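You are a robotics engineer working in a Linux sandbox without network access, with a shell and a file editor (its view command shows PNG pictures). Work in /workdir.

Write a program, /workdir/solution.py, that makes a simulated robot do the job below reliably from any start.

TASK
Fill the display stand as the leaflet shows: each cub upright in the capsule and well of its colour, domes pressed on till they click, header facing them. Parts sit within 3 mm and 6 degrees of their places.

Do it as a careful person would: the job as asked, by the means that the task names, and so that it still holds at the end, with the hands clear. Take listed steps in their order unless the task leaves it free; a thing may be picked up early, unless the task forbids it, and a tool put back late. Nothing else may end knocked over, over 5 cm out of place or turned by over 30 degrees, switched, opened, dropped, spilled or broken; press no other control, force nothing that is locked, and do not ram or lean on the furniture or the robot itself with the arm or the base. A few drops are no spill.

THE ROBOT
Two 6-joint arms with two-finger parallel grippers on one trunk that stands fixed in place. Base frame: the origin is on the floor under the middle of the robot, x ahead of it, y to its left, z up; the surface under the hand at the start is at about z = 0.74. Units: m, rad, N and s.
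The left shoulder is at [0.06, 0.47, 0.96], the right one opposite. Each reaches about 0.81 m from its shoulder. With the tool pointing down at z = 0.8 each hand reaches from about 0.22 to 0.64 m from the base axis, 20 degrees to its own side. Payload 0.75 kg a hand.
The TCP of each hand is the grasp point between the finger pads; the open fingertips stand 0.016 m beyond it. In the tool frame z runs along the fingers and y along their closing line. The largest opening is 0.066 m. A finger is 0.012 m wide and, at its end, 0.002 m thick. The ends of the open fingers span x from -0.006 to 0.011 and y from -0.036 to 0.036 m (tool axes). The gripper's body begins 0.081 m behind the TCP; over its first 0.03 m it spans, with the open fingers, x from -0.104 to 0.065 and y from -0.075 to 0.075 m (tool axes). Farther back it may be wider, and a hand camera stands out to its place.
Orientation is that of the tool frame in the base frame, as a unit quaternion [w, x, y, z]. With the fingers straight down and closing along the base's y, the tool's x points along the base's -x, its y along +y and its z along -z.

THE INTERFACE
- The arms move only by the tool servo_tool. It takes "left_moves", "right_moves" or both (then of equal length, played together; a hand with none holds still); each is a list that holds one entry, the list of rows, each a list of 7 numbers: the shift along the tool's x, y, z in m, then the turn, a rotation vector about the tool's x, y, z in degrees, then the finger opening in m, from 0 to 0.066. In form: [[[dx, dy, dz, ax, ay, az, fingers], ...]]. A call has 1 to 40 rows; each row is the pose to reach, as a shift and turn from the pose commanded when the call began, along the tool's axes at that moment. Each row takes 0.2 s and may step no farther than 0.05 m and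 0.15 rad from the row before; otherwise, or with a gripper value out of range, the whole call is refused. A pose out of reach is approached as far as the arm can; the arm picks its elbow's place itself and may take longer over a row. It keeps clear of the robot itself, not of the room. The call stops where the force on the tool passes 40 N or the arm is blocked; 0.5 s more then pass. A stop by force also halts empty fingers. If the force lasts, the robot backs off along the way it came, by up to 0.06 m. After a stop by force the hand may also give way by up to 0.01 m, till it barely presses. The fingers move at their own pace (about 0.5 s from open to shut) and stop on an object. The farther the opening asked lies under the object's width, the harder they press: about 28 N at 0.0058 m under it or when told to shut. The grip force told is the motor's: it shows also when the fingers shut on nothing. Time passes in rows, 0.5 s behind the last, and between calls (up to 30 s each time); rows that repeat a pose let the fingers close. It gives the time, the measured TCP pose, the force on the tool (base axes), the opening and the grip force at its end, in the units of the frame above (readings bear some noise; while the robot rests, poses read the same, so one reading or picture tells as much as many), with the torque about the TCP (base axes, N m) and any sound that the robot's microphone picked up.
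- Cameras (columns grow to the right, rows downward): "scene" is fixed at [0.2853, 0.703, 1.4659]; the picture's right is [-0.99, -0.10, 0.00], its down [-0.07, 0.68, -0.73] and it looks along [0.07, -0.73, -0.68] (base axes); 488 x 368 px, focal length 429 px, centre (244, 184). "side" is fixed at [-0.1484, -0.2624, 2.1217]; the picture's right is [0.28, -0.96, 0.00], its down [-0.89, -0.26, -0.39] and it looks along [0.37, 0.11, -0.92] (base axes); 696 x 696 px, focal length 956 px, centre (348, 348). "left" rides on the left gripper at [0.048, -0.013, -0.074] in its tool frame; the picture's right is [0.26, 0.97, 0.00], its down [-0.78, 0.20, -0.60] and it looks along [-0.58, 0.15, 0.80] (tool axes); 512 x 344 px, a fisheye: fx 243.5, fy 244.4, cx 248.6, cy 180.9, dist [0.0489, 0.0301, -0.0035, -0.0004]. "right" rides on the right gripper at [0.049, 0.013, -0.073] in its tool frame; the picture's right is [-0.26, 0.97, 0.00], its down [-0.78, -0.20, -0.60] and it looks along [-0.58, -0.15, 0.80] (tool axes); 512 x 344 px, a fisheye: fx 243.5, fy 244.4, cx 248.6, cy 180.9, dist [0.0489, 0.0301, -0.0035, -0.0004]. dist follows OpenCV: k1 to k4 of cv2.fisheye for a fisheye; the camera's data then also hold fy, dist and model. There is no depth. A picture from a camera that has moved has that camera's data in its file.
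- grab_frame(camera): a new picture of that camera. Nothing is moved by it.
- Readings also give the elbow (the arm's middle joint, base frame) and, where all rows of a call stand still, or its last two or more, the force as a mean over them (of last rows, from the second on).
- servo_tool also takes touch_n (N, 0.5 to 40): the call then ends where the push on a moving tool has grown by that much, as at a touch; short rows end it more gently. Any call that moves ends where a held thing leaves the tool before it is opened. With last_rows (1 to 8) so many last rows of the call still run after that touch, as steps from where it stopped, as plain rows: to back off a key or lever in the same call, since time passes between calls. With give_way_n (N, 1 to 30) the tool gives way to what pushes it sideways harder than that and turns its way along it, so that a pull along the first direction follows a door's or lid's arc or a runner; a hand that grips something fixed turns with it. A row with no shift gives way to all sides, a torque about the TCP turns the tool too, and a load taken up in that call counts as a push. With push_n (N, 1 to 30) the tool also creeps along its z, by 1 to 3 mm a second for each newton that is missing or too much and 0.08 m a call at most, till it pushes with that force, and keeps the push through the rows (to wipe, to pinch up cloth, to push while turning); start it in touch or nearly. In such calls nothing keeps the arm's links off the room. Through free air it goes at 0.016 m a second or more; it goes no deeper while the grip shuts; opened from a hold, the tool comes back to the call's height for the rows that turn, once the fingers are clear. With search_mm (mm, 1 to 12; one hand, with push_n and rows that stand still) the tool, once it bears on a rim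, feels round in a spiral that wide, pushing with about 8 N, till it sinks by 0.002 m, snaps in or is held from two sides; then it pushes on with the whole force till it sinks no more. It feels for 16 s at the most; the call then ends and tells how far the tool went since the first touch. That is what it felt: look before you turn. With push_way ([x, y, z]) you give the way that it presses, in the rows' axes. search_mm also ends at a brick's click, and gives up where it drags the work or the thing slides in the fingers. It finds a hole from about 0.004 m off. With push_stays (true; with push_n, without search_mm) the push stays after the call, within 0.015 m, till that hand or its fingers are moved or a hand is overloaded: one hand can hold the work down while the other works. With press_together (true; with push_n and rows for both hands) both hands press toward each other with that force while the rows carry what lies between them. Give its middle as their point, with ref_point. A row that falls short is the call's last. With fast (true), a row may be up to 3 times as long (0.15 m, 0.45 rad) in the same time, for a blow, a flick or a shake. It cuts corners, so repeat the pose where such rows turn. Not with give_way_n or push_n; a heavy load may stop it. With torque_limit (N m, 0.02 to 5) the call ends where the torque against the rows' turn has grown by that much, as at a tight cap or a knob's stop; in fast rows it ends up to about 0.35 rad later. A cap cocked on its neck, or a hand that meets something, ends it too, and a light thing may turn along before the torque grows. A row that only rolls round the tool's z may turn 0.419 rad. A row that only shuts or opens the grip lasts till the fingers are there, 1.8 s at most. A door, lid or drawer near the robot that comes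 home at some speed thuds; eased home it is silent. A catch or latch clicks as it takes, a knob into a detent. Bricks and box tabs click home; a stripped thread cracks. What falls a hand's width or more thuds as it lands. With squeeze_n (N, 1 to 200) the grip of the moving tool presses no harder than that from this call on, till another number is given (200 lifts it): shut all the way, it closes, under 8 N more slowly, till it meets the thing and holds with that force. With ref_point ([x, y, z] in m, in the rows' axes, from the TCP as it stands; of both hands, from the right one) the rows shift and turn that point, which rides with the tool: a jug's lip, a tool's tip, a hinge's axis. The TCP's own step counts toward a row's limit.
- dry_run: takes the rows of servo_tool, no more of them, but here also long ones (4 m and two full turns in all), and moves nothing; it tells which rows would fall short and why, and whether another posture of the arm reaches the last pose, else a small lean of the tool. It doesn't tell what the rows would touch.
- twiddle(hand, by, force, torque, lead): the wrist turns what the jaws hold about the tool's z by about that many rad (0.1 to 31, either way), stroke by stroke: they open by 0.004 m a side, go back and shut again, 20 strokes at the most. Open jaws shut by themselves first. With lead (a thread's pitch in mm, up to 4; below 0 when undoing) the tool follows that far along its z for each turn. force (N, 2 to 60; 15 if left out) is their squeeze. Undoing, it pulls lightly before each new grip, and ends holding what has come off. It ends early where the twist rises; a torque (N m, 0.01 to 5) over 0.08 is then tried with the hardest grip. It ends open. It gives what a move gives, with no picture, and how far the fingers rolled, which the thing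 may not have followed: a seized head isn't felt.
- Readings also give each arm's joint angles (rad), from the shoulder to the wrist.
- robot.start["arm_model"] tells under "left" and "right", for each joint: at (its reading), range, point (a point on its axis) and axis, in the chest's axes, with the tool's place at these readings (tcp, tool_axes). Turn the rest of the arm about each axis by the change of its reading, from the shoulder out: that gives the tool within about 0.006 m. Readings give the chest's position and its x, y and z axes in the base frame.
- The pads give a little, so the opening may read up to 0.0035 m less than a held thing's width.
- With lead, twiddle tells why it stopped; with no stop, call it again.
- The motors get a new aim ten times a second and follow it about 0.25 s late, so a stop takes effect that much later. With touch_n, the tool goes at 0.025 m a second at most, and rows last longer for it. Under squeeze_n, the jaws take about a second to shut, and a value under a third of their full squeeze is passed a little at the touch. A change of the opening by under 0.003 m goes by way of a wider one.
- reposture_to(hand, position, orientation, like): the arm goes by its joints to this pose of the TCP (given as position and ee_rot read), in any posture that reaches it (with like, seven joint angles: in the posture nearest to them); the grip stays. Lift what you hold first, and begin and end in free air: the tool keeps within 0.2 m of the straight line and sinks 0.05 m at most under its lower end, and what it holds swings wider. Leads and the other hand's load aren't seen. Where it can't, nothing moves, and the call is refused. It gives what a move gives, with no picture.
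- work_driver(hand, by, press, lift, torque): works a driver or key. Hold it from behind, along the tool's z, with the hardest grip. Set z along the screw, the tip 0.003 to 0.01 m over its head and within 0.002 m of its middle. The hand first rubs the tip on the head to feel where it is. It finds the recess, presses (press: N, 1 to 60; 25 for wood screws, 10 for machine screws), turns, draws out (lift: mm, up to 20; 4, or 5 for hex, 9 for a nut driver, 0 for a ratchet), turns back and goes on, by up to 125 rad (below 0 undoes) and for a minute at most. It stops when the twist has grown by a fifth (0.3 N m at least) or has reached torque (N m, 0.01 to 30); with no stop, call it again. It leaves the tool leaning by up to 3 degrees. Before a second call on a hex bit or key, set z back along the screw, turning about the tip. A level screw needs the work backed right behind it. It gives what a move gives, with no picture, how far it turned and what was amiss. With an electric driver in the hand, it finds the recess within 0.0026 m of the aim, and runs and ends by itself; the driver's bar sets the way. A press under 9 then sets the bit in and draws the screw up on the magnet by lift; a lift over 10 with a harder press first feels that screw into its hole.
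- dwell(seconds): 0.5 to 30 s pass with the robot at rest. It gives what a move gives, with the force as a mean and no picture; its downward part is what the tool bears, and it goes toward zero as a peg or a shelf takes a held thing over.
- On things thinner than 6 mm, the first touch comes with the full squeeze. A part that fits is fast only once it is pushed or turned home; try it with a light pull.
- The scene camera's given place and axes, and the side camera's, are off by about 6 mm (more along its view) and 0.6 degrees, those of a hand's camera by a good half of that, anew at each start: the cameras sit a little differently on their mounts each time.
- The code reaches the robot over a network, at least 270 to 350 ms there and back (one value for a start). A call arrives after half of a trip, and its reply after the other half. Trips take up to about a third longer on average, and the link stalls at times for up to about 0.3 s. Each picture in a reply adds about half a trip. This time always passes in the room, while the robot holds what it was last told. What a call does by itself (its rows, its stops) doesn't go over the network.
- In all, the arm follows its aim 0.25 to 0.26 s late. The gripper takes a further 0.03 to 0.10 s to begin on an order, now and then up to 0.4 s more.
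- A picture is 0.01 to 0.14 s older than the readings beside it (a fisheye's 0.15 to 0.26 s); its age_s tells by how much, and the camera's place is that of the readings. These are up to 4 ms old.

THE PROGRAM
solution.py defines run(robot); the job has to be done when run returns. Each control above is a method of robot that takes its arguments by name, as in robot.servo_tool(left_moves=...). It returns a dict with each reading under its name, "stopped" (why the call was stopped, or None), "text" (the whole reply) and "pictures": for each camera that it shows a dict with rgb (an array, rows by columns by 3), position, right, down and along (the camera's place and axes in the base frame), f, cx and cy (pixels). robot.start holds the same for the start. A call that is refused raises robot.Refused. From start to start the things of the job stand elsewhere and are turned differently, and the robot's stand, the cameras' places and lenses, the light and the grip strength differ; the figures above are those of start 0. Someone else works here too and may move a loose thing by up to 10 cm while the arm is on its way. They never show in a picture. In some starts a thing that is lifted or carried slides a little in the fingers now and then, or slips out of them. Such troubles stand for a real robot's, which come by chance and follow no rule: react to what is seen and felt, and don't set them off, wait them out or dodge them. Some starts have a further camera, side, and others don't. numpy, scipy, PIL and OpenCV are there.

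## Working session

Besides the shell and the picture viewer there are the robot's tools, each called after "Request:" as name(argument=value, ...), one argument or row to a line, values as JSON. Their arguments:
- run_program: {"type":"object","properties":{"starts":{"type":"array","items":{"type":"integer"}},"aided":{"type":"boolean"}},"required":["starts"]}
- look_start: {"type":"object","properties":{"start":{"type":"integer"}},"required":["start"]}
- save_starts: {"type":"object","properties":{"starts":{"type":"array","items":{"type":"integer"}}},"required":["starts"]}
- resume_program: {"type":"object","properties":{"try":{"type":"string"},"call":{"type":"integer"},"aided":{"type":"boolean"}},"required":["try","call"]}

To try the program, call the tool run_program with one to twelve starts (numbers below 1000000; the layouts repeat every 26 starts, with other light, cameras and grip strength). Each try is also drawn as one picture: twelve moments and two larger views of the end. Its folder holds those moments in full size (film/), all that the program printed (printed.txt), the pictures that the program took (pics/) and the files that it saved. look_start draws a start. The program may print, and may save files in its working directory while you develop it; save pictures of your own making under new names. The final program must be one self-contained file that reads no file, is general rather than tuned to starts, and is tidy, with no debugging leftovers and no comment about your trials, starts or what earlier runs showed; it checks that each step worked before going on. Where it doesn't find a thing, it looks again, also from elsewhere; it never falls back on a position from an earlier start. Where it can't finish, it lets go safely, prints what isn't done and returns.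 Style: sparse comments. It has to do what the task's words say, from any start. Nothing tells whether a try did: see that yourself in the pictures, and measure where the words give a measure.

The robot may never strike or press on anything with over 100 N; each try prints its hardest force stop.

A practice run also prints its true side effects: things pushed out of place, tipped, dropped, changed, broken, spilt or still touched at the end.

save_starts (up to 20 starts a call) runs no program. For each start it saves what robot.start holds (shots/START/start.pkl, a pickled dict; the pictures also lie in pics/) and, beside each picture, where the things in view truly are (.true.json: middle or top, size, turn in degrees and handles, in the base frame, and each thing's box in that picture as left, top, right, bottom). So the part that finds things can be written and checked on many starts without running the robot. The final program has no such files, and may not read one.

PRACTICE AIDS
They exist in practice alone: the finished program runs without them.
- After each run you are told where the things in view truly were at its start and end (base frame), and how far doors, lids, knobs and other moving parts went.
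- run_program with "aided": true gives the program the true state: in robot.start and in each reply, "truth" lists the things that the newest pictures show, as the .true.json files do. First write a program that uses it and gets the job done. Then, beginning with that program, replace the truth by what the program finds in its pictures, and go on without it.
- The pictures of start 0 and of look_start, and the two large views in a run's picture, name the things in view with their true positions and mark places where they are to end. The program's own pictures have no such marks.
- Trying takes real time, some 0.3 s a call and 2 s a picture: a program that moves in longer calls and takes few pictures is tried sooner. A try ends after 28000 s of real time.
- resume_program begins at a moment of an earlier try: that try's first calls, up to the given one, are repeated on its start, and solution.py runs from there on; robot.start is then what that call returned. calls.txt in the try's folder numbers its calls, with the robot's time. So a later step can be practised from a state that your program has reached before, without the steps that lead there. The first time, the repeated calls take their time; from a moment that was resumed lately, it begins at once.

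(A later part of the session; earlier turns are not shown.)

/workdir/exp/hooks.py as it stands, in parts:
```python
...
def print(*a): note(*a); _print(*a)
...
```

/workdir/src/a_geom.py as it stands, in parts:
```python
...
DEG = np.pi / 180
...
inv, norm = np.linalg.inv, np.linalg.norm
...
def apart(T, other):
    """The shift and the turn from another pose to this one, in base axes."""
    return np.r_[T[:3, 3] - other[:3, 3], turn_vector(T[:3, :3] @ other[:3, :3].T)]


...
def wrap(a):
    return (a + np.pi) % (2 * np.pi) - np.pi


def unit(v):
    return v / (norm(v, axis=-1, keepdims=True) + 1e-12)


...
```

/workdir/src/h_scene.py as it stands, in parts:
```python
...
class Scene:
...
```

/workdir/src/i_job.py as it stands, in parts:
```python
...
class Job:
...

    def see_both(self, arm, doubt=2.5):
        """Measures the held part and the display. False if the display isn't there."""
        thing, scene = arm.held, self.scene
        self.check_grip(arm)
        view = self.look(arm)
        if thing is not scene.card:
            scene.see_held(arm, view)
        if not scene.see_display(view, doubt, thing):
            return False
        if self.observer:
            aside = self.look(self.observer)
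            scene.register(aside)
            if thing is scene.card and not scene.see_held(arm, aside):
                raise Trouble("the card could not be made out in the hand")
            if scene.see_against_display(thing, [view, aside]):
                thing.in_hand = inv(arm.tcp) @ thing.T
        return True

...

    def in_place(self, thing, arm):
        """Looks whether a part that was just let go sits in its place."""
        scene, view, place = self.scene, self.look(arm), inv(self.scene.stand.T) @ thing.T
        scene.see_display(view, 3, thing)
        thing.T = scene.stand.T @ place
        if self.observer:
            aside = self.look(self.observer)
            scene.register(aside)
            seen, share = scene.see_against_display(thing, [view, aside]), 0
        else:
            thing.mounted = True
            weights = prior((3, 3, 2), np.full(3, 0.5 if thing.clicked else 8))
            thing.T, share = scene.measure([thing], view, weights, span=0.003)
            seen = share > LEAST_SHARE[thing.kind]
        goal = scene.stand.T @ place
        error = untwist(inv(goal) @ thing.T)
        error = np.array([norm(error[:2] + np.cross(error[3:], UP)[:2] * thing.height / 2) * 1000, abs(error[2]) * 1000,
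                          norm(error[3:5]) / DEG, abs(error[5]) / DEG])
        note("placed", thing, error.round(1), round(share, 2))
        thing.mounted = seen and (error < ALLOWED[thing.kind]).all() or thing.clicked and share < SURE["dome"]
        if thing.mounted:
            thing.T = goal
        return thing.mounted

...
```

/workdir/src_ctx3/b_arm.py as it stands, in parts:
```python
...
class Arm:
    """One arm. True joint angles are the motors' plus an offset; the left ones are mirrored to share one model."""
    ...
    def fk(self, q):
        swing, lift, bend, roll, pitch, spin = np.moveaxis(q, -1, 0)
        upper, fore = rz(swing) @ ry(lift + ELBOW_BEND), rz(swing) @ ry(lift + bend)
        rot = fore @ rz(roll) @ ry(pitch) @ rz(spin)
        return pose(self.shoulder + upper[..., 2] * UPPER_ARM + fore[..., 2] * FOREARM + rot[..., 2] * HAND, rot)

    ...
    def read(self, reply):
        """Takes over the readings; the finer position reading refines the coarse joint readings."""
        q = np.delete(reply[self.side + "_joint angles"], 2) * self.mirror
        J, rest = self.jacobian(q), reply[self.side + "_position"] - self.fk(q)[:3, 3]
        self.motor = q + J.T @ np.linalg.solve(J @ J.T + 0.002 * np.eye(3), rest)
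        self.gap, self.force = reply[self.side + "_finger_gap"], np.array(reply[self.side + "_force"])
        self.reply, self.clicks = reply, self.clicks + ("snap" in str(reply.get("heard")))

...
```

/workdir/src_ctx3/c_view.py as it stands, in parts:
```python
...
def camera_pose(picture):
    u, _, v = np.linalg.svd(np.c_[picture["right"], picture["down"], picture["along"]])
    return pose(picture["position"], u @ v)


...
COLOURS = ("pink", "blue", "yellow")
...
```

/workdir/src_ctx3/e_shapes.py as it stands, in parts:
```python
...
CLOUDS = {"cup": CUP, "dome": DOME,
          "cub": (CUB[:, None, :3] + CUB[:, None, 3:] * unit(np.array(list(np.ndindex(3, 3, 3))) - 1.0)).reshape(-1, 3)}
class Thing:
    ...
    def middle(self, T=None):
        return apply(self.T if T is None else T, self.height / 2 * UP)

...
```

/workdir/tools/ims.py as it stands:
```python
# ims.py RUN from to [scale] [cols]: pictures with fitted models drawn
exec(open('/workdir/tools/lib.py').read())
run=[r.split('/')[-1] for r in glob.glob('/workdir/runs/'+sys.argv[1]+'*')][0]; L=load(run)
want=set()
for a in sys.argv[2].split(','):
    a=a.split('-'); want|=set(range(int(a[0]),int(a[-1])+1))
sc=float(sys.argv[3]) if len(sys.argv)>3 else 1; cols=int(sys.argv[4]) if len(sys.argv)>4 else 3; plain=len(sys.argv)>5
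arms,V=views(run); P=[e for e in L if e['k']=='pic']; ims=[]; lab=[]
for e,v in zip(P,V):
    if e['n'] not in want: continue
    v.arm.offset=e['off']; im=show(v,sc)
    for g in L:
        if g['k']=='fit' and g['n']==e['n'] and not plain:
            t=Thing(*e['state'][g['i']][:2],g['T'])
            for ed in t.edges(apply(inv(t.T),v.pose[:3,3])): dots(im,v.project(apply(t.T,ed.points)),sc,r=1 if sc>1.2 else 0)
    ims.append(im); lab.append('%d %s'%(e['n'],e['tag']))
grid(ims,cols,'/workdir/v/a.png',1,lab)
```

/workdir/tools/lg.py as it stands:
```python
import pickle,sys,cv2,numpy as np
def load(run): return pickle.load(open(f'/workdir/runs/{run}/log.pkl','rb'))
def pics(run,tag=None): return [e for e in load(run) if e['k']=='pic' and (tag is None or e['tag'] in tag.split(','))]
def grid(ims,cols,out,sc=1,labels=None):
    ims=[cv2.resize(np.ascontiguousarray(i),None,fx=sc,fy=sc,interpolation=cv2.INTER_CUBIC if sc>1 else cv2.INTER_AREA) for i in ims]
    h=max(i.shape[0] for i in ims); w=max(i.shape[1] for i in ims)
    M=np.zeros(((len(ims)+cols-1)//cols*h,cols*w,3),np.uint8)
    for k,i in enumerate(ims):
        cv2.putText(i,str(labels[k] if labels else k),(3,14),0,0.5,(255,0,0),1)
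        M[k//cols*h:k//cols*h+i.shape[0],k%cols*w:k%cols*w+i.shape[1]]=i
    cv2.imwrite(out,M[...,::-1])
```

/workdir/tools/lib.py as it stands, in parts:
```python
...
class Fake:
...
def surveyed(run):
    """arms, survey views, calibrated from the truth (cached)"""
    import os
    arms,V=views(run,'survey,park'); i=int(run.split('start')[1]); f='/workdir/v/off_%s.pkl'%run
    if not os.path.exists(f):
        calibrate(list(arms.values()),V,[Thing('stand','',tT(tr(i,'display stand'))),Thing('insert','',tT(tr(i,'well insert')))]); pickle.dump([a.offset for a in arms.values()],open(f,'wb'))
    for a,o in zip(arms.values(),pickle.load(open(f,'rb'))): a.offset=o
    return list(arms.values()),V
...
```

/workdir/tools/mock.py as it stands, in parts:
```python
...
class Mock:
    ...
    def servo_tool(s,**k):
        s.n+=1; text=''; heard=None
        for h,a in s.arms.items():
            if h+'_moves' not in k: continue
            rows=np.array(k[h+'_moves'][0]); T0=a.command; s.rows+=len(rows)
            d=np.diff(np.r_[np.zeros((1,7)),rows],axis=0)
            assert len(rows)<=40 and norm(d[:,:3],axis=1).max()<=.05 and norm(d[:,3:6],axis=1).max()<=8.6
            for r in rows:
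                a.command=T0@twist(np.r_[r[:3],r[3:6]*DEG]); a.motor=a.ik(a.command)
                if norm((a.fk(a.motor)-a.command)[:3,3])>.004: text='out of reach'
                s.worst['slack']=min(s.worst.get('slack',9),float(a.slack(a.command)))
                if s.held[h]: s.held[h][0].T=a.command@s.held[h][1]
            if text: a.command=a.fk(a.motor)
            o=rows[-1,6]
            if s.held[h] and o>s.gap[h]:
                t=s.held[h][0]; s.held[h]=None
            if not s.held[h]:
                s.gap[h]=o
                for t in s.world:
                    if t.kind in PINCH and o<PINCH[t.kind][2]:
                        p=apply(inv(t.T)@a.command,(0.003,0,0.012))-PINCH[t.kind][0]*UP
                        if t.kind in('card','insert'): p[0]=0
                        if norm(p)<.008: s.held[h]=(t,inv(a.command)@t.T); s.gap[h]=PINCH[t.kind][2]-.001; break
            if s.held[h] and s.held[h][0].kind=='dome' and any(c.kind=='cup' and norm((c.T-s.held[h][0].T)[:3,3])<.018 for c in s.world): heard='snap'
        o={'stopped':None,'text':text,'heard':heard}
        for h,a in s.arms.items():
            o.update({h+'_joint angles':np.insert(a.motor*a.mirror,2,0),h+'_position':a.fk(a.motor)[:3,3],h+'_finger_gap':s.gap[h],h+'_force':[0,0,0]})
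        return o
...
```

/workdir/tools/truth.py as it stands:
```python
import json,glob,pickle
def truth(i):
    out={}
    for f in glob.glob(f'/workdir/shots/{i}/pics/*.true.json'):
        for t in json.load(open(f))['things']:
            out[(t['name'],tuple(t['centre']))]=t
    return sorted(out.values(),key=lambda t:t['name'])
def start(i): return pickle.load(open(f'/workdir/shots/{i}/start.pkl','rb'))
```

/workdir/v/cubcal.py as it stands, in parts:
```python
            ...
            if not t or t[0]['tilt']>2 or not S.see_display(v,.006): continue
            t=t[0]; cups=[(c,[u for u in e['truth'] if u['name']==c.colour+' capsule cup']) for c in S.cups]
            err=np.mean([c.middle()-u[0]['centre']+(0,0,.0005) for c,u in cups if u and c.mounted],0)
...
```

```bash
cd /workdir && export OMP_NUM_THREADS=1; cat > tools/series.py <<'E'
# series.py RUN name: true pose of a thing whenever it changes
exec(open('/workdir/tools/lib.py').read())
run=[r.split('/')[-1] for r in glob.glob('/workdir/runs/'+sys.argv[1]+'*')][0]; L=load(run); lo=int(sys.argv[3]) if len(sys.argv)>3 else 0; hi=int(sys.argv[4]) if len(sys.argv)>4 else 1e9; last=None; out=[]
for e in L:
    if e['k']=='pic' and lo<=e['n']<=hi:
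        for t in e['truth'] or []:
            if t['name']==sys.argv[2]:
                s='%.0f %.0f %.0f y%s t%s'%(*np.array(t['centre'])*1000,t['yaw'],t['tilt'])
                if s!=last: out.append('%d %s: %s'%(e['n'],e['tag'][:5],s))
                last=s
print(' | '.join(out))
E
python3 tools/series.py 025_start1 "yellow cub" 260; python3 tools/series.py 025_start9 "yellow cub" 280;  python3 tools/series.py 025_start9 "pink cub" 225; python3 tools/series.py 025_start5 "yellow cub" 340 402; python3 - <<'E'
import pickle
L=pickle.load(open('/workdir/runs/025_start1/log.pkl','rb'))
print([t for e in L if e['k']=='pic' and e['n']==272 for t in e['truth'] if t['name']=='yellow cub'])
E
```

```text
260 see_b: 403 10 821 y-102.0 t1 | 262 see_b: 403 7 803 y-102.0 t1 | 264 see_b: 401 6 792 y-102.0 t1 | 266 see_b: 401 7 785 y-102.0 t1 | 268 see_b: 401 6 778 y-102.0 t1 | 272 in_pl: 402 7 776 y-103.0 t0 | 358 in_pl: 401 7 776 y-103.0 t0 | 386 see_b: 401 7 776 y-103.0 t1 | 391 in_pl: 401 7 776 y-109.0 t0 | 464 see_b: 401 4 776 y-110.0 t0 | 469 see_b: 401 4 776 y-109.0 t0 | 498 see_b: 400 5 776 y-109.0 t0
284 pick: 483 355 804 y149.0 t0 | 286 see_b: 507 -89 820 y-88.0 t3 | 288 see_b: 505 -92 805 y-89.0 t3 | 290 see_b: 505 -93 790 y-89.0 t3 | 293 see_b: 504 -92 783 y-89.0 t4 | 296 see_b: 504 -93 782 y-89.0 t3 | 298 see_b: 505 -93 779 y-89.0 t3 | 302 in_pl: 506 -93 776 y-97.0 t0 | 312 pick: 504 -94 818 y-100.0 t2 | 314 see_b: 503 -85 823 y-88.0 t1 | 316 see_b: 510 -91 809 y-87.0 t2 | 318 see_b: 506 -93 793 y-87.0 t2 | 321 see_b: 505 -94 785 y-87.0 t2 | 324 see_b: 507 -93 786 y-88.0 t2 | 326 see_b: 506 -93 786 y-88.0 t2 | 328 see_b: 505 -94 776 y-88.0 t3 | 332 in_pl: 505 -94 776 y-87.0 t0 | 382 see_b: 504 -94 776 y-87.0 t0 | 442 see_b: 504 -94 776 y-87.0 t1 | 447 in_pl: 503 -94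 776 y-94.0 t0
226 see_b: 500 44 787 y-88.0 t6 | 230 see_b: 501 43 787 y-88.0 t3 | 233 see_b: 501 43 782 y-88.0 t4 | 236 see_b: 500 43 783 y-88.0 t1 | 238 see_b: 501 43 776 y-88.0 t1 | 242 in_pl: 502 43 776 y-88.0 t0 | 265 see_b: 502 43 775 y-88.0 t0 | 269 in_pl: 502 43 776 y-88.0 t0 | 312 pick: 502 43 776 y-89.0 t0 | 328 see_b: 502 43 775 y-89.0 t0 | 332 in_pl: 501 43 776 y-89.0 t0 | 382 see_b: 500 42 776 y-89.0 t2 | 387 see_b: 501 44 777 y-89.0 t9 | 391 in_pl: 500 42 776 y-90.0 t0 | 442 see_b: 500 42 775 y-91.0 t0 | 447 in_pl: 500 42 776 y-91.0 t0
340 see_b: 542 44 792 y50.0 t3 | 343 see_b: 541 45 785 y50.0 t3 | 346 see_b: 542 43 785 y49.0 t3 | 349 see_b: 541 44 786 y49.0 t4 | 352 see_b: 540 44 787 y49.0 t4 | 357 see_b: 540 45 778 y50.0 t3 | 361 see_b: 542 44 792 y49.0 t4 | 365 see_b: 541 44 787 y50.0 t1 | 368 see_b: 542 46 785 y50.0 t1 | 370 see_b: 542 45 776 y50.0 t1 | 374 in_pl: 542 46 776 y63.0 t0 | 383 pick: 536 45 828 y98.0 t29 | 385 see_b: 536 43 830 y83.0 t29 | 387 see_b: 543 47 811 y83.0 t29 | 390 see_b: 542 48 794 y83.0 t29 | 393 see_b: 540 45 788 y83.0 t29 | 396 see_b: 541 47 789 y83.0 t29 | 398 see_b: 541 47 778 y83.0 t29 | 402 in_pl: 545 43 776 y69.0 t36
[{'name': 'yellow cub', 'centre': [0.402, 0.007, 0.776], 'size': [0.026, 0.021, 0.036], 'yaw': -103.0, 'tilt': 0, 'foot_top_z': [0.758, 0.794]}]
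```

```bash
cd /workdir && export OMP_NUM_THREADS=1; cat > tools/cubs.py <<'E'
# cubs.py RUNS: each cub or dome release: how it was held, and what the cub did
exec(open('/workdir/tools/lib.py').read())
for d in sorted(sum([glob.glob('/workdir/runs/'+a+'*') for a in sys.argv[2:]],[])):
    run=d.split('/')[-1]; L=load(run); P=[e for e in L if e['k']=='pic' and e['truth']]; S=Scene(); A={h:Arm(Fake(L[0]['start']),h) for h in('left','right')}
    get=lambda e,n:([t for t in e['truth'] if t['name']==n]+[None])[0]
    for k,e in enumerate(P):
        if e['tag']!='in_place' or P[k-1]['held'] is None: continue
        b=P[k-1]; th=S.things[b['held']]
        if th.kind!=sys.argv[1]: continue
        H=A[b['h']].fk(b['q']+b['off']); n=th.colour+' cub'; c=th.colour+' capsule cup'; st=get(e,'display stand')
        first=P[k-2] if th.kind=='dome' else b
        t0,t1=get(first,n),get(e,n); c0,c1=get(first,c),get(e,c)
        if not(t0 and t1 and c0 and c1 and st): continue
        close=(np.degrees(np.arctan2(H[1,1],H[0,1]))-t0['yaw'])%180
        print(run[1:3],run[9:].rjust(2),e['n'],th.colour[0],b['h'][0],'close %3.0f lean %3.0f gap %.1f'%(close,np.degrees(np.arctan2(-H[2,0],-H[2,2])),b['g']*1000),'z %.0f t%d'%(get(b,n)['centre'][2]*1000,get(b,n)['tilt']),'yaw %3.0f > %3.0f t%d'%(wrap((t0['yaw']-st['yaw'])*DEG)/DEG,wrap((t1['yaw']-st['yaw'])*DEG)/DEG,t1['tilt']),'cup %3.0f t%d'%(wrap((c1['yaw']-c0['yaw'])*DEG)/DEG,get(b,c)['tilt']),'off %.1f'%(1000*norm(np.subtract(t1['centre'],c1['centre'])[:2])))
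E
python3 tools/cubs.py cub 024 025; python3 tools/cubs.py dome 024 025
```

```text
24  1 226 p l close  59 lean  28 gap 19.2 z 778 t5 yaw   0 >  -3 t48 cup  -3 t2 off 3.2
24  1 260 p l close  89 lean  39 gap 19.0 z 779 t1 yaw   0 >   1 t35 cup  -1 t2 off 3.2
24  3 234 p l close  89 lean  33 gap 19.6 z 778 t4 yaw   4 >   2 t0 cup   1 t0 off 1.4
24  3 268 b l close 130 lean  33 gap 19.2 z 778 t4 yaw   2 >   0 t0 cup   0 t1 off 0.0
24  3 302 y r close  92 lean  33 gap 19.1 z 776 t6 yaw  -1 >   1 t0 cup   1 t0 off 0.0
24  3 331 y r close  75 lean  34 gap 20.3 z 777 t22 yaw   5 >   6 t35 cup   1 t0 off 6.1
24  4 179 p l close 124 lean  13 gap 19.5 z 776 t1 yaw  -3 >  -5 t0 cup   0 t0 off 1.4
24  4 206 b l close   1 lean  16 gap 23.8 z 775 t1 yaw  -1 >  -4 t0 cup  -3 t0 off 1.4
24  4 240 y l close   1 lean  26 gap 23.6 z 776 t4 yaw  -1 >   1 t0 cup   0 t0 off 1.0
25  1 196 p l close  92 lean -30 gap 18.6 z 776 t2 yaw   1 >   2 t0 cup   0 t0 off 1.0
25  1 247 b l close  88 lean -28 gap 18.5 z 776 t2 yaw   0 >   0 t0 cup  -1 t0 off 1.4
25  1 272 y l close 100 lean -21 gap 20.0 z 778 t1 yaw   0 >  -1 t0 cup   0 t0 off 1.0
25 20 236 p l close  88 lean -21 gap 19.2 z 777 t2 yaw   1 >   2 t0 cup  -1 t0 off 0.0
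25 20 274 b l close  89 lean -28 gap 18.7 z 776 t3 yaw   0 >   0 t0 cup  -1 t0 off 1.0
25 20 322 y r close  90 lean -22 gap 19.1 z 777 t1 yaw   0 >   1 t0 cup   0 t0 off 1.0
25  5 279 p r close 121 lean -24 gap 19.1 z 776 t1 yaw   0 >   4 t0 cup   3 t0 off 0.0
25  5 320 b l close  13 lean -31 gap 23.2 z 776 t3 yaw   1 >   4 t0 cup   0 t0 off 1.4
25  5 374 y l close 159 lean -31 gap 22.6 z 776 t1 yaw   1 >  14 t0 cup   5 t0 off 1.0
25  5 402 y l close 114 lean -30 gap 20.4 z 778 t29 yaw  34 >  20 t36 cup  -1 t3 off 4.1
25  5 482 y l close 159 lean -31 gap 22.3 z 778 t1 yaw  -1 >   0 t0 cup   0 t0 off 1.0
25  9 242 p l close  98 lean -23 gap 19.6 z 776 t1 yaw   0 >   0 t0 cup   0 t0 off 0.0
25  9 269 b l close 100 lean -30 gap 19.8 z 776 t2 yaw   0 >  -4 t0 cup  -3 t0 off 1.0
25  9 302 y l close 121 lean -37 gap 19.2 z 779 t3 yaw  -1 >  -9 t0 cup   0 t0 off 0.0
25  9 332 y r close  91 lean -24 gap 19.0 z 776 t3 yaw   0 >   1 t0 cup   2 t0 off 1.0
24  4 283 p l close  66 lean  14 gap 47.7 z 777 t2 yaw  -5 >  -6 t0 cup  -3 t2 off 1.0
24  4 304 b l close  65 lean  12 gap 48.9 z 776 t4 yaw  -3 >  -3 t0 cup   0 t4 off 1.0
24  4 352 y l close 121 lean  11 gap 48.7 z 776 t4 yaw   1 >   1 t0 cup   0 t4 off 1.0
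25  1 322 p l close  58 lean  -8 gap 48.4 z 776 t1 yaw   2 >   2 t0 cup   0 t1 off 1.0
25  1 358 b r close  90 lean -30 gap 47.7 z 776 t1 yaw   0 >  -3 t0 cup  -5 t1 off 2.0
25  1 391 y r close 100 lean -16 gap 47.7 z 776 t1 yaw  -1 >  -7 t0 cup  -6 t1 off 1.0
25 20 353 p r close  57 lean -23 gap 48.9 z 776 t1 yaw   2 >   3 t0 cup   0 t1 off 0.0
25 20 380 b r close  68 lean -16 gap 48.0 z 776 t0 yaw   0 >  -3 t0 cup  -3 t0 off 1.0
25 20 409 y r close  97 lean -15 gap 48.3 z 776 t1 yaw   1 >  -4 t0 cup  -6 t1 off 2.0
25  5 517 p r close  56 lean -17 gap 47.2 z 775 t1 yaw   4 >   3 t0 cup   0 t1 off 0.0
25  5 544 b r close  68 lean -24 gap 48.6 z 776 t1 yaw   2 >   3 t0 cup   1 t1 off 1.0
25  5 617 y r close  91 lean  33 gap 48.1 z 776 t1 yaw  -1 >  -4 t0 cup   0 t1 off 1.4
25  9 391 p r close  70 lean -23 gap 48.8 z 777 t9 yaw  -1 >  -2 t0 cup  -1 t8 off 1.0
25  9 417 b r close  71 lean -24 gap 48.6 z 776 t0 yaw  -2 >  -5 t0 cup  -3 t0 off 1.4
25  9 447 y r close 100 lean -24 gap 47.2 z 776 t1 yaw   1 >  -6 t0 cup  -7 t1 off 2.0
```

```bash
cd /workdir && export OMP_NUM_THREADS=1; cat > tools/calls.py <<'E'
# calls.py RUN from to: the hand's pose at each call, relative to the first
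exec(open('/workdir/tools/lib.py').read())
run=[r.split('/')[-1] for r in glob.glob('/workdir/runs/'+sys.argv[1]+'*')][0]; L=load(run); lo,hi=int(sys.argv[2]),int(sys.argv[3]); A={h:Arm(Fake(L[0]['start']),h) for h in('left','right')}; T0={}
f=lambda v:' '.join('%5.1f'%x for x in v)
for e in L:
    if not lo<=e.get('n',-1)<=hi: continue
    if e['k']=='call': o=e['o']
    if e['k']=='send':
        a=A[e['h']]; T=a.fk(e['q']); T0.setdefault(e['h'],T); d=apart(T,T0[e['h']]); c=apart(a.fk(e['c']),T)
        print(e['n'],e['h'][0],e['who'][-1][:6].ljust(6),f(d[:3]*1000),'|',f(d[3:]/DEG),'| cmd',f(c[:3]*1000),'| gap %.1f'%(o[e['h']+'_finger_gap']*1000),'F',' '.join('%.0f'%x for x in o[e['h']+'_force']),o.get('heard') or '',(o.get('stopped') or '')[:40])
    if e['k']=='pic' and len(sys.argv)>4:
        print('   ',e['n'],' '.join('%s %.0f %.0f %.0f y%.0f t%d'%(t['name'][-4:],*np.array(t['centre'])*1000,t['yaw'],t['tilt']) for t in e['truth'] if any(t['name'].startswith(w) for w in sys.argv[4:]) and norm(np.subtract(t['centre'],A[e['h']].fk(e['q'])[:3,3]))<(0.2 if 'card' in t['name'] else .06)))
E
python3 tools/calls.py 025_start1 383 391 "yellow cap" "capsule dome"; python3 tools/calls.py 025_start9 439 447 "yellow cap" "capsule dome";  python3 tools/calls.py 025_start20 400 409 "yellow cap" "capsule dome"
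```

```text
383 r steer    0.0   0.0   0.0 |   0.0   0.0   0.0 | cmd  -0.6  -1.3   2.6 | gap 47.7 F 6 6 -1  
    384  cup 401 6 765 y140 t0 dome 402 6 799 y-103 t1
385 r steer   -0.4  -0.5 -10.8 |   0.6  -0.4  -0.2 | cmd  -1.7  -3.0  -6.1 | gap 47.7 F 0 2 4  
    386  cup 401 6 765 y140 t1 dome 401 6 788 y-103 t2
387 r nudge   -0.4  -0.6 -12.5 |   1.5  -0.8  -0.3 | cmd  -3.1  -7.3 -11.7 | gap 47.7 F 4 7 8 snap 
388 r grip    -0.4  -0.1 -12.0 |   1.7  -0.9  -0.4 | cmd  -3.1  -7.7 -12.2 | gap 55.8 F 0 -0 0  
389 r steer   -4.3  -5.7 -14.6 |   0.1   0.1   0.3 | cmd  -1.2  -1.6   4.6 | gap 55.8 F 5 6 -2  
390 r steer   -1.3  -1.7  25.8 |   1.1  -0.4  -0.2 | cmd   2.5   2.8  15.7 | gap 55.8 F 1 2 -5  
    391 dome 401 6 787 y-109 t0
439 r steer    0.0   0.0   0.0 |   0.0   0.0   0.0 | cmd   3.9  -2.2  -2.1 | gap 47.2 F -10 -5 0  
    440  cup 505 -94 765 y-138 t0 dome 505 -93 799 y149 t1
441 r steer   -0.0  -1.0 -10.2 |   0.4  -0.9  -0.2 | cmd  -0.5  -3.5 -10.4 | gap 47.2 F -2 -0 3  
    442  cup 505 -94 765 y-138 t1 dome 504 -94 789 y149 t2
443 r nudge    1.0  -1.8 -12.1 |   1.4  -1.3  -0.5 | cmd  -3.3  -8.5 -17.3 | gap 47.2 F 9 6 8 snap 
444 r grip    -1.8  -5.9 -19.1 |   0.6  -0.7  -0.4 | cmd  -0.5  -4.4 -10.3 | gap 55.4 F -4 -2 3  
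445 r steer   -5.4  -8.0 -10.7 |  -0.6   1.2  -0.1 | cmd   6.0   1.4  10.7 | gap 55.3 F -1 -1 -6  
446 r steer   -2.2  -5.9  26.2 |   0.3   0.2  -0.2 | cmd   6.0   0.4  11.0 | gap 55.3 F 0 2 -6  
    447 dome 505 -94 787 y142 t0
400 r steer    0.0   0.0   0.0 |   0.0   0.0   0.0 | cmd  -4.7   0.1  -4.6 | gap 48.3 F 1 0 4  
401 r steer   -0.1  -0.2  -1.1 |  -0.0   0.0  -0.0 | cmd  -4.8   0.2  -4.1 | gap 48.3 F 1 1 4  
    402  cup 464 -87 765 y-151 t0 dome 463 -87 796 y95 t2
403 r steer   -0.2  -0.1  -8.9 |  -0.0   0.1  -0.1 | cmd  -3.9   0.7  -4.7 | gap 48.3 F -5 -4 6  
    404  cup 464 -87 765 y-149 t1 dome 463 -86 788 y95 t2
405 r nudge    0.7  -0.0 -10.3 |   0.7  -0.3  -0.1 | cmd  -6.4  -3.5 -10.0 | gap 48.3 F 8 6 9 snap 
406 r grip    -2.0  -2.5 -15.8 |   0.3  -0.1   0.2 | cmd  -3.7  -1.0  -4.5 | gap 56.3 F -2 -3 3  
407 r steer   -5.2  -5.0 -16.3 |  -0.3   0.8   0.2 | cmd  -1.6   1.1   8.7 | gap 56.3 F 12 9 -6  
408 r steer   -6.1  -5.2  23.0 |  -0.3   1.0   0.2 | cmd   3.9   3.0  15.6 | gap 56.3 F 0 0 -6  
    409 dome 464 -87 787 y87 t0
```

```bash
cd /workdir && export OMP_NUM_THREADS=1; python3 tools/calls.py 025_start1 281 288 "capsule dome"; python3 tools/calls.py 025_start1 301 306 "capsule dome"; python3 tools/calls.py 025_start9 365 371 "capsule dome"; echo; python3 tools/series.py 025_start9 "header card" 440 490;  python3 tools/series.py 025_start20 "header card" 409 580 | cut -c1-1500; python3 tools/series.py 025_start1 "header card" 391 540 | cut -c1-1800
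```

```text
    281 dome 222 -134 755 y105 t0
282 r steer    0.0   0.0   0.0 |   0.0   0.0   0.0 | cmd  -4.3  -0.9 -10.8 | gap 62.2 F -5 -12 19  
283 r steer    0.5   0.4  -0.4 |   0.5   0.2   0.4 | cmd  -4.2  -2.7 -18.7 | gap 61.6 F -8 -16 30  
284 r steer    0.9  -0.9  -0.2 |   0.8   0.6   0.8 | cmd   0.0   0.0   0.0 | gap 63.7 F 1 -2 1  stopped in row 3 (right hand): the force
285 r grip     1.1  -0.3  -0.5 |   0.8   0.4   0.7 | cmd  -0.2  -0.6   0.3 | gap 48.1 F -1 -1 0  
286 r steer    1.5   0.0  12.2 |   0.6   0.6   0.6 | cmd  -1.7  -0.8   5.7 | gap 48.1 F 7 6 -6  
287 r steer    0.4  -0.4  44.6 |   0.4   0.9   0.5 | cmd   0.0   1.2   6.4 | gap 48.1 F 3 4 -6  
    288 dome 221 -134 801 y105 t0
301 l steer    0.0   0.0   0.0 |   0.0   0.0   0.0 | cmd  -8.2   2.2  -7.3 | gap 64.0 F 0 2 12  
302 l steer    0.2  -0.0   0.0 |  -0.0   0.1  -0.0 | cmd  -8.3   2.4 -10.9 | gap 64.4 F -4 8 15  
303 l steer    0.3  -0.1  -0.1 |  -0.1   0.1   0.0 | cmd  -7.6   2.9 -14.2 | gap 64.5 F -8 16 21  
304 l grip     1.3  -1.2   0.1 |  -0.4  -0.0  -0.1 | cmd   0.0   0.0  -0.0 | gap 51.5 F 0 -1 0  stopped in row 1 (left hand): the force 
305 l steer   -0.2   0.8  11.6 |   1.0   0.8  -0.1 | cmd   2.7  -7.0  12.0 | gap 48.4 F 0 1 -7  
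306 l steer    0.6  -1.5  45.0 |   0.1   0.4   0.2 | cmd   1.6  -4.7  10.4 | gap 48.4 F 2 -5 -5  
    365 dome 503 43 801 y130 t11
366 r steer    0.0   0.0   0.0 |   0.0   0.0   0.0 | cmd  -6.2  -0.4 -16.2 | gap 48.8 F -19 -21 7  
    367 dome 506 47 804 y130 t9
368 r steer    0.4   1.0  -0.5 |   0.2  -0.1  -0.1 | cmd   0.0   0.0  -0.0 | gap 48.8 F 10 10 -0  stopped in row 3 (right hand): the force
369 r steer   -4.5  -3.9   0.1 |  -0.4   0.5   0.0 | cmd   2.9   0.6   9.6 | gap 48.8 F 9 11 -4  
    370 dome 502 43 804 y130 t10
371 r steer   -4.7  -4.2  -6.5 |  -0.2   0.4   0.0 | cmd   3.3   0.2   6.8 | gap 48.8 F 11 12 -3  

440 see_b: 643 186 801 y-120.0 t2 | 460 pick: 653 180 837 y-120.0 t18 | 463 face_: 376 68 885 y-150.0 t19 | 466 hand_: 376 68 886 y-150.0 t19 | 475 see_b: 348 93 749 y-153.0 t93
409 in_pl: 646 246 801 y-112.0 t2 | 420 pick: 661 239 854 y-114.0 t19 | 422 see_b: 519 -14 892 y-85.0 t21 | 424 see_b: 520 -15 892 y-85.0 t21 | 427 see_b: 535 -15 862 y-88.0 t23 | 430 see_b: 530 -16 851 y-88.0 t22 | 435 see_b: 548 -16 849 y-88.0 t25 | 439 see_b: 548 -16 840 y-86.0 t23 | 443 see_b: 536 -14 842 y-86.0 t23 | 447 see_b: 533 -19 843 y-85.0 t23 | 451 see_b: 535 -16 843 y-86.0 t23 | 455 see_b: 534 -15 844 y-86.0 t23 | 456 see_b: 534 -16 844 y-86.0 t23 | 458 see_b: 535 -17 830 y-86.0 t24 | 459 see_b: 535 -17 829 y-86.0 t24 | 463 see_b: 518 -15 854 y-88.0 t20 | 467 see_b: 513 -15 845 y-91.0 t16 | 472 see_b: 515 -14 844 y-93.0 t16 | 475 see_b: 516 -13 844 y-93.0 t16 | 480 see_b: 517 -14 844 y-95.0 t17 | 485 see_b: 519 -12 844 y-96.0 t18 | 488 see_b: 523 -11 826 y-96.0 t20 | 489 see_b: 523 -11 825 y-96.0 t20 | 494 see_b: 521 -10 851 y-97.0 t18 | 495 see_b: 521 -10 852 y-97.0 t18 | 499 see_b: 521 -9 843 y-96.0 t16 | 500 see_b: 521 -9 843 y-96.0 t17 | 504 see_b: 525 -9 843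 y-101.0 t20 | 505 see_b: 525 -10 843 y-101.0 t20 | 508 see_b: 523 -9 843 y-101.0 t19 | 509 see_b: 523 -9 844 y-101.0 t19 | 512 see_b: 525 -8 845 y-101.0 t19 | 517 see_b: 525 -3 843 y-97.0 t20 | 520 see_b: 524 -1 827 y-97.0 t20 | 525 see_b: 524 3 851 y-93.0 t19 | 528 see_b: 519 8 846 y-93.0 t15 | 529 see_b: 520 8 846 y-93.0 t16 | 531 see_b: 520 12 846 y-93.0 t15 | 534 see_b: 520 15 849 y-93.0 t14 | 535 see_b: 520 14 849 y-93.0 t14 | 537 see_b: 520 16 849 y-93.0 t15 | 542 see_b: 523 18 840 y-92.0 t16 | 54
391 in_pl: 487 373 801 y-86.0 t2 | 404 pick: 486 374 846 y-87.0 t2 | 406 see_b: 461 66 890 y-103.0 t0 | 408 see_b: 461 65 891 y-103.0 t0 | 411 see_b: 462 66 863 y-102.0 t2 | 415 see_b: 459 63 848 y-102.0 t1 | 420 see_b: 460 63 840 y-102.0 t2 | 425 see_b: 459 63 842 y-103.0 t1 | 426 see_b: 460 63 842 y-103.0 t1 | 428 see_b: 462 63 828 y-102.0 t1 | 432 see_b: 461 63 845 y-103.0 t1 | 433 see_b: 461 63 846 y-103.0 t1 | 436 see_b: 462 62 840 y-102.0 t1 | 439 see_b: 462 57 827 y-101.0 t4 | 444 see_b: 462 60 847 y-103.0 t0 | 448 see_b: 461 62 847 y-102.0 t2 | 452 see_b: 459 64 844 y-102.0 t2 | 457 see_b: 462 62 841 y-102.0 t1 | 461 see_b: 462 61 841 y-102.0 t1 | 464 see_b: 463 59 824 y-102.0 t5 | 469 see_b: 464 59 846 y-103.0 t0 | 472 see_b: 460 60 846 y-103.0 t0 | 477 see_b: 461 60 841 y-103.0 t1 | 482 see_b: 462 60 843 y-103.0 t1 | 486 see_b: 461 60 843 y-103.0 t1 | 489 see_b: 462 60 824 y-103.0 t1 | 492 see_b: 462 59 803 y-103.0 t1 | 498 see_b: 465 60 889 y-102.0 t4 | 500 see_b: 465 60 889 y-102.0 t3 | 501 see_b: 465 60 888 y-102.0 t3 | 503 see_b: 459 60 857 y-102.0 t1 | 506 see_b: 462 59 845 y-102.0 t0 | 510 see_b: 459 61 847 y-103.0 t1 | 511 see_b: 459 61 847 y-104.0 t1 | 515 see_b: 459 62 841 y-104.0 t0 | 516 see_b: 459 61 841 y-104.0 t0 | 519 see_b: 459 60 844 y-103.0 t1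 | 522 see_b: 460 60 827 y-103.0 t1 | 523 see_b: 460 60 827 y-103.0 t2 | 525 see_b: 461 59 803 y-103.0 t1 | 530 in_pl: 462 59 803 y-103.0 t0
```

```bash
cd /workdir && export OMP_NUM_THREADS=1; python3 tools/calls.py 025_start1 421 430;python3 tools/calls.py 025_start1 486 494; python3 tools/held.py 025_start1 420 493 | grep " r \| l " | sed 's/see_both //; s/lean [-0-9]* gap [-0-9.]*//' | awk -F'|' 'NR%2==1{print $1,$(NF-1),$NF}' | cut -c1-150; python3 tools/ims.py 025_start1 404,425,426,492,493,498 1 3
```

```text
422 l steer    0.0   0.0   0.0 |   0.0   0.0   0.0 | cmd   5.8   0.1  -0.2 | gap 1.8 F -10 8 -0  
423 l steer    1.6   0.0  -0.4 |   0.0   0.0  -0.1 | cmd   5.8   0.6   1.1 | gap 1.8 F -14 11 -1  
424 l steer    1.6   0.4   0.6 |   0.1   0.1  -0.1 | cmd   5.5  -0.1   2.6 | gap 1.8 F -11 8 -2  
427 l steer    3.2   0.0 -12.8 |  -0.5  -0.8   0.2 | cmd   0.5   2.4  -6.9 | gap 1.8 F 0 0 4  
430 l steer    2.5   0.9  -4.7 |   0.5   0.3  -0.0 | cmd   2.6  -2.4   5.8 | gap 1.8 F -9 7 -3  
488 l steer    0.0   0.0   0.0 |   0.0   0.0   0.0 | cmd  -1.7  -0.6  -4.7 | gap 1.8 F 2 -2 3  
491 l steer   -0.2  -0.9 -21.5 |  -0.1  -0.4  -0.0 | cmd  -3.1  -0.3  -8.1 | gap 1.8 F 7 -6 8  
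494 l steer   -0.8  -1.4  15.8 |   1.4   1.6  -0.8 | cmd   3.5  -1.7  13.6 | gap 1.8 F -2 2 -5  
420 l    stand q1.00 e -2 -2 3 t0/0 y-102/-102   card q1.00 e 1 -3 2 t1/2 y-102/-102
425 l    stand q1.00 e -2 -2 3 t0/0 y-102/-102   card q1.00 e 2 -3 2 t1/1 y-102/-103
428 l    stand q1.00 e -2 -2 3 t0/0 y-102/-102   card q1.00 e -1 -3 2 t2/1 y-102/-102
432 l    stand q1.00 e -2 -2 3 t0/0 y-102/-102   card q1.00 e -2 -1 4 t1/1 y-103/-103
436 l    stand q1.00 e -2 -2 2 t1/0 y-102/-102   card q1.00 e -1 -2 2 t1/1 y-102/-102
439 l    stand q1.00 e -3 -2 3 t0/0 y-102/-102   card q1.00 e -1 -2 2 t4/4 y-102/-101
444 l    stand q1.00 e -3 -2 2 t0/0 y-102/-102   card q1.00 e -0 -2 2 t1/0 y-103/-103
448 l    stand q1.00 e -2 -2 4 t0/0 y-102/-102   card q1.00 e 2 -4 2 t4/2 y-102/-102
452 l    stand q1.00 e -3 -2 3 t0/0 y-102/-102   card q1.00 e -2 -2 3 t2/2 y-102/-102
457 l    stand q1.00 e -3 -2 3 t0/0 y-102/-102   card q1.00 e -1 -1 3 t1/1 y-102/-102
461 l    stand q1.00 e -3 -2 2 t0/0 y-102/-102   card q1.00 e -1 -2 3 t1/1 y-102/-102
464 l    stand q1.00 e -3 -2 2 t1/0 y-103/-103   card q1.00 e -1 -2 2 t5/5 y-102/-102
469 l    stand q1.00 e -2 -2 2 t0/0 y-103/-103   card q1.00 e -1 -2 2 t1/0 y-103/-103
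472 l    stand q1.00 e -2 -2 2 t0/0 y-103/-103   card q1.00 e 0 -3 3 t1/0 y-102/-103
477 l    stand q1.00 e -2 -2 3 t0/0 y-103/-103   card q1.00 e 1 -4 2 t1/1 y-102/-103
482 l    stand q1.00 e -1 -2 3 t0/0 y-103/-103   card q1.00 e 1 -3 2 t1/1 y-103/-103
486 l    stand q1.00 e -2 -2 3 t0/0 y-103/-103   card q1.00 e -0 -3 2 t1/1 y-102/-103
489 l    stand q1.00 e -2 -2 3 t0/0 y-103/-103   card q1.00 e -0 -3 3 t1/1 y-103/-103
492 l    stand q1.00 e -1 -2 4 t0/0 y-103/-103   card q1.00 e -2 -2 1 t2/1 y-103/-103
```

View /workdir/v/a.png

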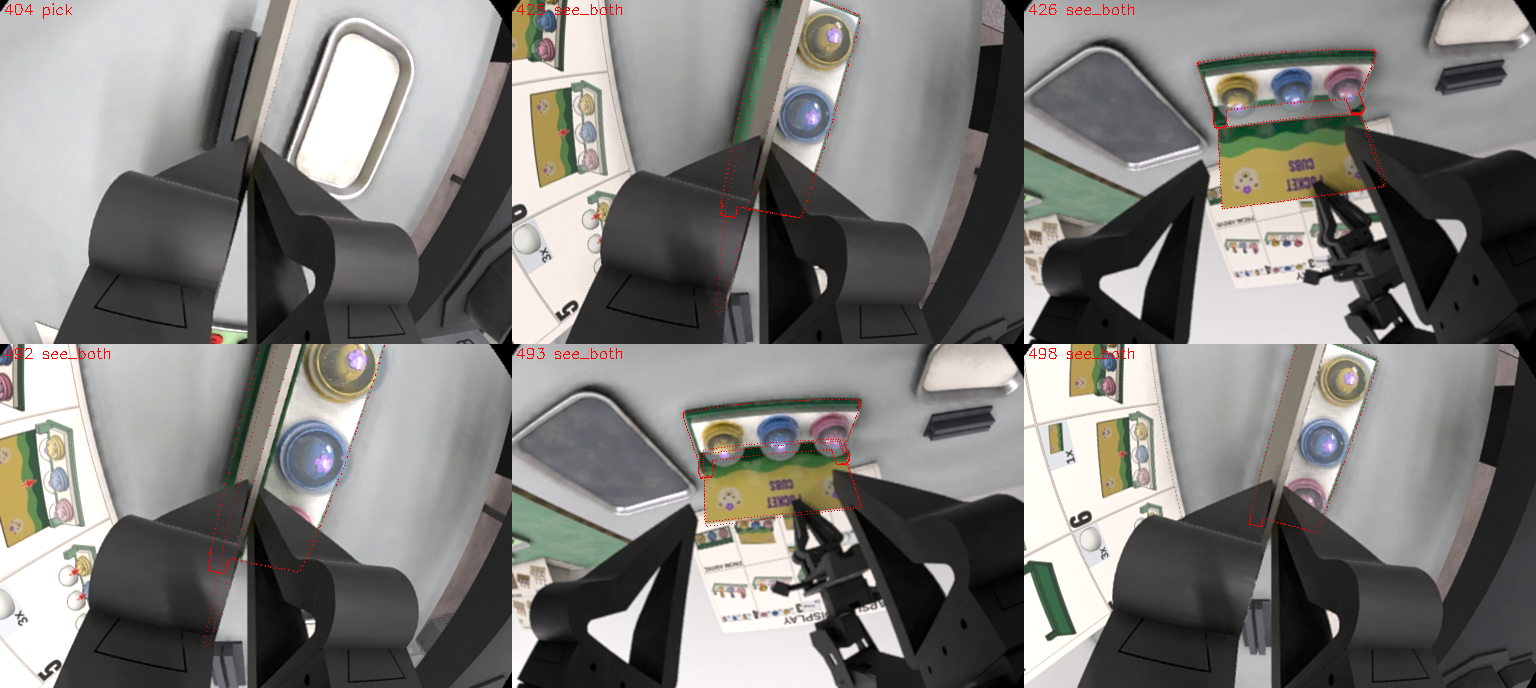

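```bash
cd /workdir && export OMP_NUM_THREADS=1; python3 tools/held.py 025_start9 333 391 | cut -c1-140; python3 tools/zoom.py 025_start9 346,351,353,360,367,387 "capsule dome" 125 1.7 3
```

```text
334 r approach lean 31 gap 63.9 | dome q0.82 e -9 -3 -4 t0/0
336 r pick lean 30 gap 63.9 | dome q0.62 e -9 -3 -4 t0/0
343 r pick lean 30 gap 48.8 | dome q0.66 e -9 -3 -5 t1/2
345 r see_both lean 31 gap 48.8 | dome q0.69 e -7 -3 -3 t1/1 | stand q0.82 e -6 -3 1 t1/0 y-89/-88 | cup q0.94 e -6 -3 1 t1/0
347 r see_both lean 31 gap 48.8 | dome q0.60 e -5 -2 -2 t1/1 | stand q0.82 e -6 -3 1 t1/0 y-89/-88 | cup q0.93 e -6 -4 1 t1/0
349 r see_both lean 31 gap 48.8 | dome q0.55 e -6 -4 -2 t2/1 | stand q0.79 e -6 -3 1 t1/0 y-89/-88 | cup q0.95 e -6 -4 1 t1/0
352 r see_both lean 31 gap 48.8 | dome q0.60 e -5 -3 -1 t1/1 | stand q0.77 e -6 -3 0 t0/0 y-89/-88 | cup q0.93 e -6 -4 1 t0/0
355 r see_both lean 31 gap 48.8 | dome q0.57 e -5 -3 -1 t1/1 | stand q0.75 e -6 -3 0 t0/0 y-89/-88 | cup q0.85 e -6 -4 1 t0/0
358 r see_both lean 31 gap 48.8 | dome q0.60 e -7 -5 -4 t11/1 | stand q0.74 e -6 -3 1 t1/0 y-89/-88 | cup q0.84 e -6 -4 1 t1/0
362 r see_both lean 20 gap 48.8 | dome q0.64 e -6 -3 -4 t0/11 | stand q0.78 e -4 -0 1 t1/0 y-89/-88 | cup q0.86 e -4 -1 2 t1/0
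365 r see_both lean 20 gap 48.8 | dome q0.65 e -5 -2 -2 t0/11 | stand q0.78 e -4 -1 0 t1/0 y-89/-88 | cup q0.86 e -4 -1 1 t1/0
367 r see_both lean 22 gap 48.8 | dome q0.64 e -4 -2 -1 t1/9 | stand q0.76 e -4 -0 0 t1/0 y-89/-88 | cup q0.80 e -4 -1 2 t1/0
368 ['steer', 'steer'] None stopped in row 3 (right hand): the force on the tool passed its limit at 40 N (the reading
370 r see_both lean 21 gap 48.8 | dome q0.62 e -6 -3 -2 t1/10 | stand q0.76 e -5 -2 1 t1/0 y-89/-88 | cup q0.81 e -5 -2 2 t1/0
373 r see_both lean 22 gap 48.8 | dome q0.58 e -5 -4 -1 t2/9 | stand q0.72 e -6 -2 1 t1/0 y-89/-88 | cup q0.80 e -5 -3 2 t1/0
376 r see_both lean 22 gap 48.8 | dome q0.54 e -4 -3 -0 t2/9 | stand q0.74 e -5 -1 1 t1/0 y-89/-88 | cup q0.79 e -5 -1 2 t1/0
379 r see_both lean 22 gap 48.8 | dome q0.66 e -6 -4 -1 t1/9 | stand q0.77 e -6 -2 0 t0/0 y-89/-88 | cup q0.86 e -5 -3 1 t0/0
382 r see_both lean 21 gap 48.8 | dome q0.52 e -6 -4 -1 t1/10 | stand q0.69 e -5 -1 1 t1/0 y-88/-88 | cup q0.75 e -4 -1 1 t1/2
385 r see_both lean 22 gap 48.8 | dome q0.58 e -6 -3 2 t2/9 | stand q0.69 e -6 -3 1 t2/0 y-88/-88 | cup q0.81 e -4 -1 1 t2/2
386 ['steer', 'steer'] snap 
387 r see_both lean 22 gap 48.8 | dome q0.77 e -6 -4 2 t2/9 | stand q0.59 e -6 -2 1 t1/0 y-88/-88 | cup q0.81 e -5 -1 0 t1/8
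391 r in_place lean 22 gap 56.9 | stand q0.82 e -5 -1 1 t1/0 y-88/-88 | cup q0.90 e -4 -1 2 t1/0 | dome q0.57 e -4 -1 2 t1/0
# placed pink dome [0.4 0.2 0.  0. ] 0.57
```

```bash
cd /workdir && export OMP_NUM_THREADS=1; cat > tools/rel.py <<'E'
# rel.py RUNS: error of the held part against the display (mm): along the line of sight, and level distance
exec(open('/workdir/tools/lib.py').read())
for d in sorted(sum([glob.glob('/workdir/runs/'+a+'*') for a in sys.argv[1:]],[])):
    run=d.split('/')[-1]; L=load(run); S=Scene(); A={h:Arm(Fake(L[0]['start']),h) for h in('left','right')}; R={}; F={}
    for g in L:
        if g['k']=='fit': F.setdefault(g['n'],[]).append(g)
    for e in L:
        if e['k']!='pic' or e['tag'] not in('see_both','check') or e['held'] is None: continue
        th=S.things[e['held']]
        if th.kind not in CLOUDS: continue
        def err(i):
            G=[g for g in F.get(e['n'],[]) if g['i']==i]
            if not G: return None
            g=max(G,key=lambda g:g['share']); t=S.things[i]; c=t.middle(g['T'])
            ts=[u for u in e['truth'] if u['name'].endswith(t.kind) and (t.kind=='dome' or u['name'].startswith(t.colour))]
            return (c-min(ts,key=lambda u:norm(u['centre']-c))['centre'])*1000 if ts else None
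        a=err(e['held']); b=err(0 if th.kind=='cup' else 2+COLOURS.index(th.colour))
        if a is None or b is None: continue
        los=unit(e['state'][e['held']][2][:3,3]-camera_pose(e['pic'])[:3,3])
        R.setdefault(th.kind[:3]+th.colour[0],[]).append(((a-b)@los,norm((a-b)[:2])))
    print(run[1:3],run[9:].rjust(2),' '.join('%s %.1f/%.1f'%(k,*np.median(v,0)) for k,v in R.items()))
E
python3 tools/rel.py 024 025
```

```text
24  1 cupp -0.8/1.6 cupb -0.6/1.0 cupy -1.0/1.2 cubp 4.6/4.9
24  3 cupp -1.5/1.8 cupb -1.8/1.8 cupy 0.5/1.1 cubp 3.5/3.4 cubb 3.9/3.8 cuby 3.4/4.6
24  4 cupp -1.7/2.2 cupb -0.9/1.1 cupy 1.1/1.0 cubp 1.1/1.6 cubb 0.7/0.9 cuby 4.0/3.8 domp 2.4/1.7 domb -0.8/0.9 domy -0.2/0.7
25  1 cupp -0.5/1.1 cupb 0.3/0.8 cupy 1.3/0.9 cubp 0.4/1.0 cubb 1.3/1.4 cuby 2.3/1.2 domp 0.3/1.2 domb 4.3/0.3 domy 2.9/1.0
25 20 cupp 0.7/1.7 cupb 1.0/0.9 cupy 1.3/0.8 cubp 0.4/0.6 cubb 1.5/1.0 cuby 2.5/0.7 domp 2.8/0.6 domb 2.7/1.7 domy 3.1/1.6
25  5 cupp 1.3/0.9 cupb 0.3/0.7 cupy -1.4/1.3 cubp -0.2/1.4 cubb 2.3/1.2 cuby 3.0/1.4 domp 0.5/1.2 domb 0.6/1.6 domy 2.6/2.3
25  9 cupp 0.2/0.3 cupb 0.6/0.4 cupy 0.8/0.7 cubp -0.3/0.6 cubb 1.6/1.0 cuby 1.7/1.2 domp 2.7/1.3 domb 3.6/0.7 domy 3.0/1.5
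```

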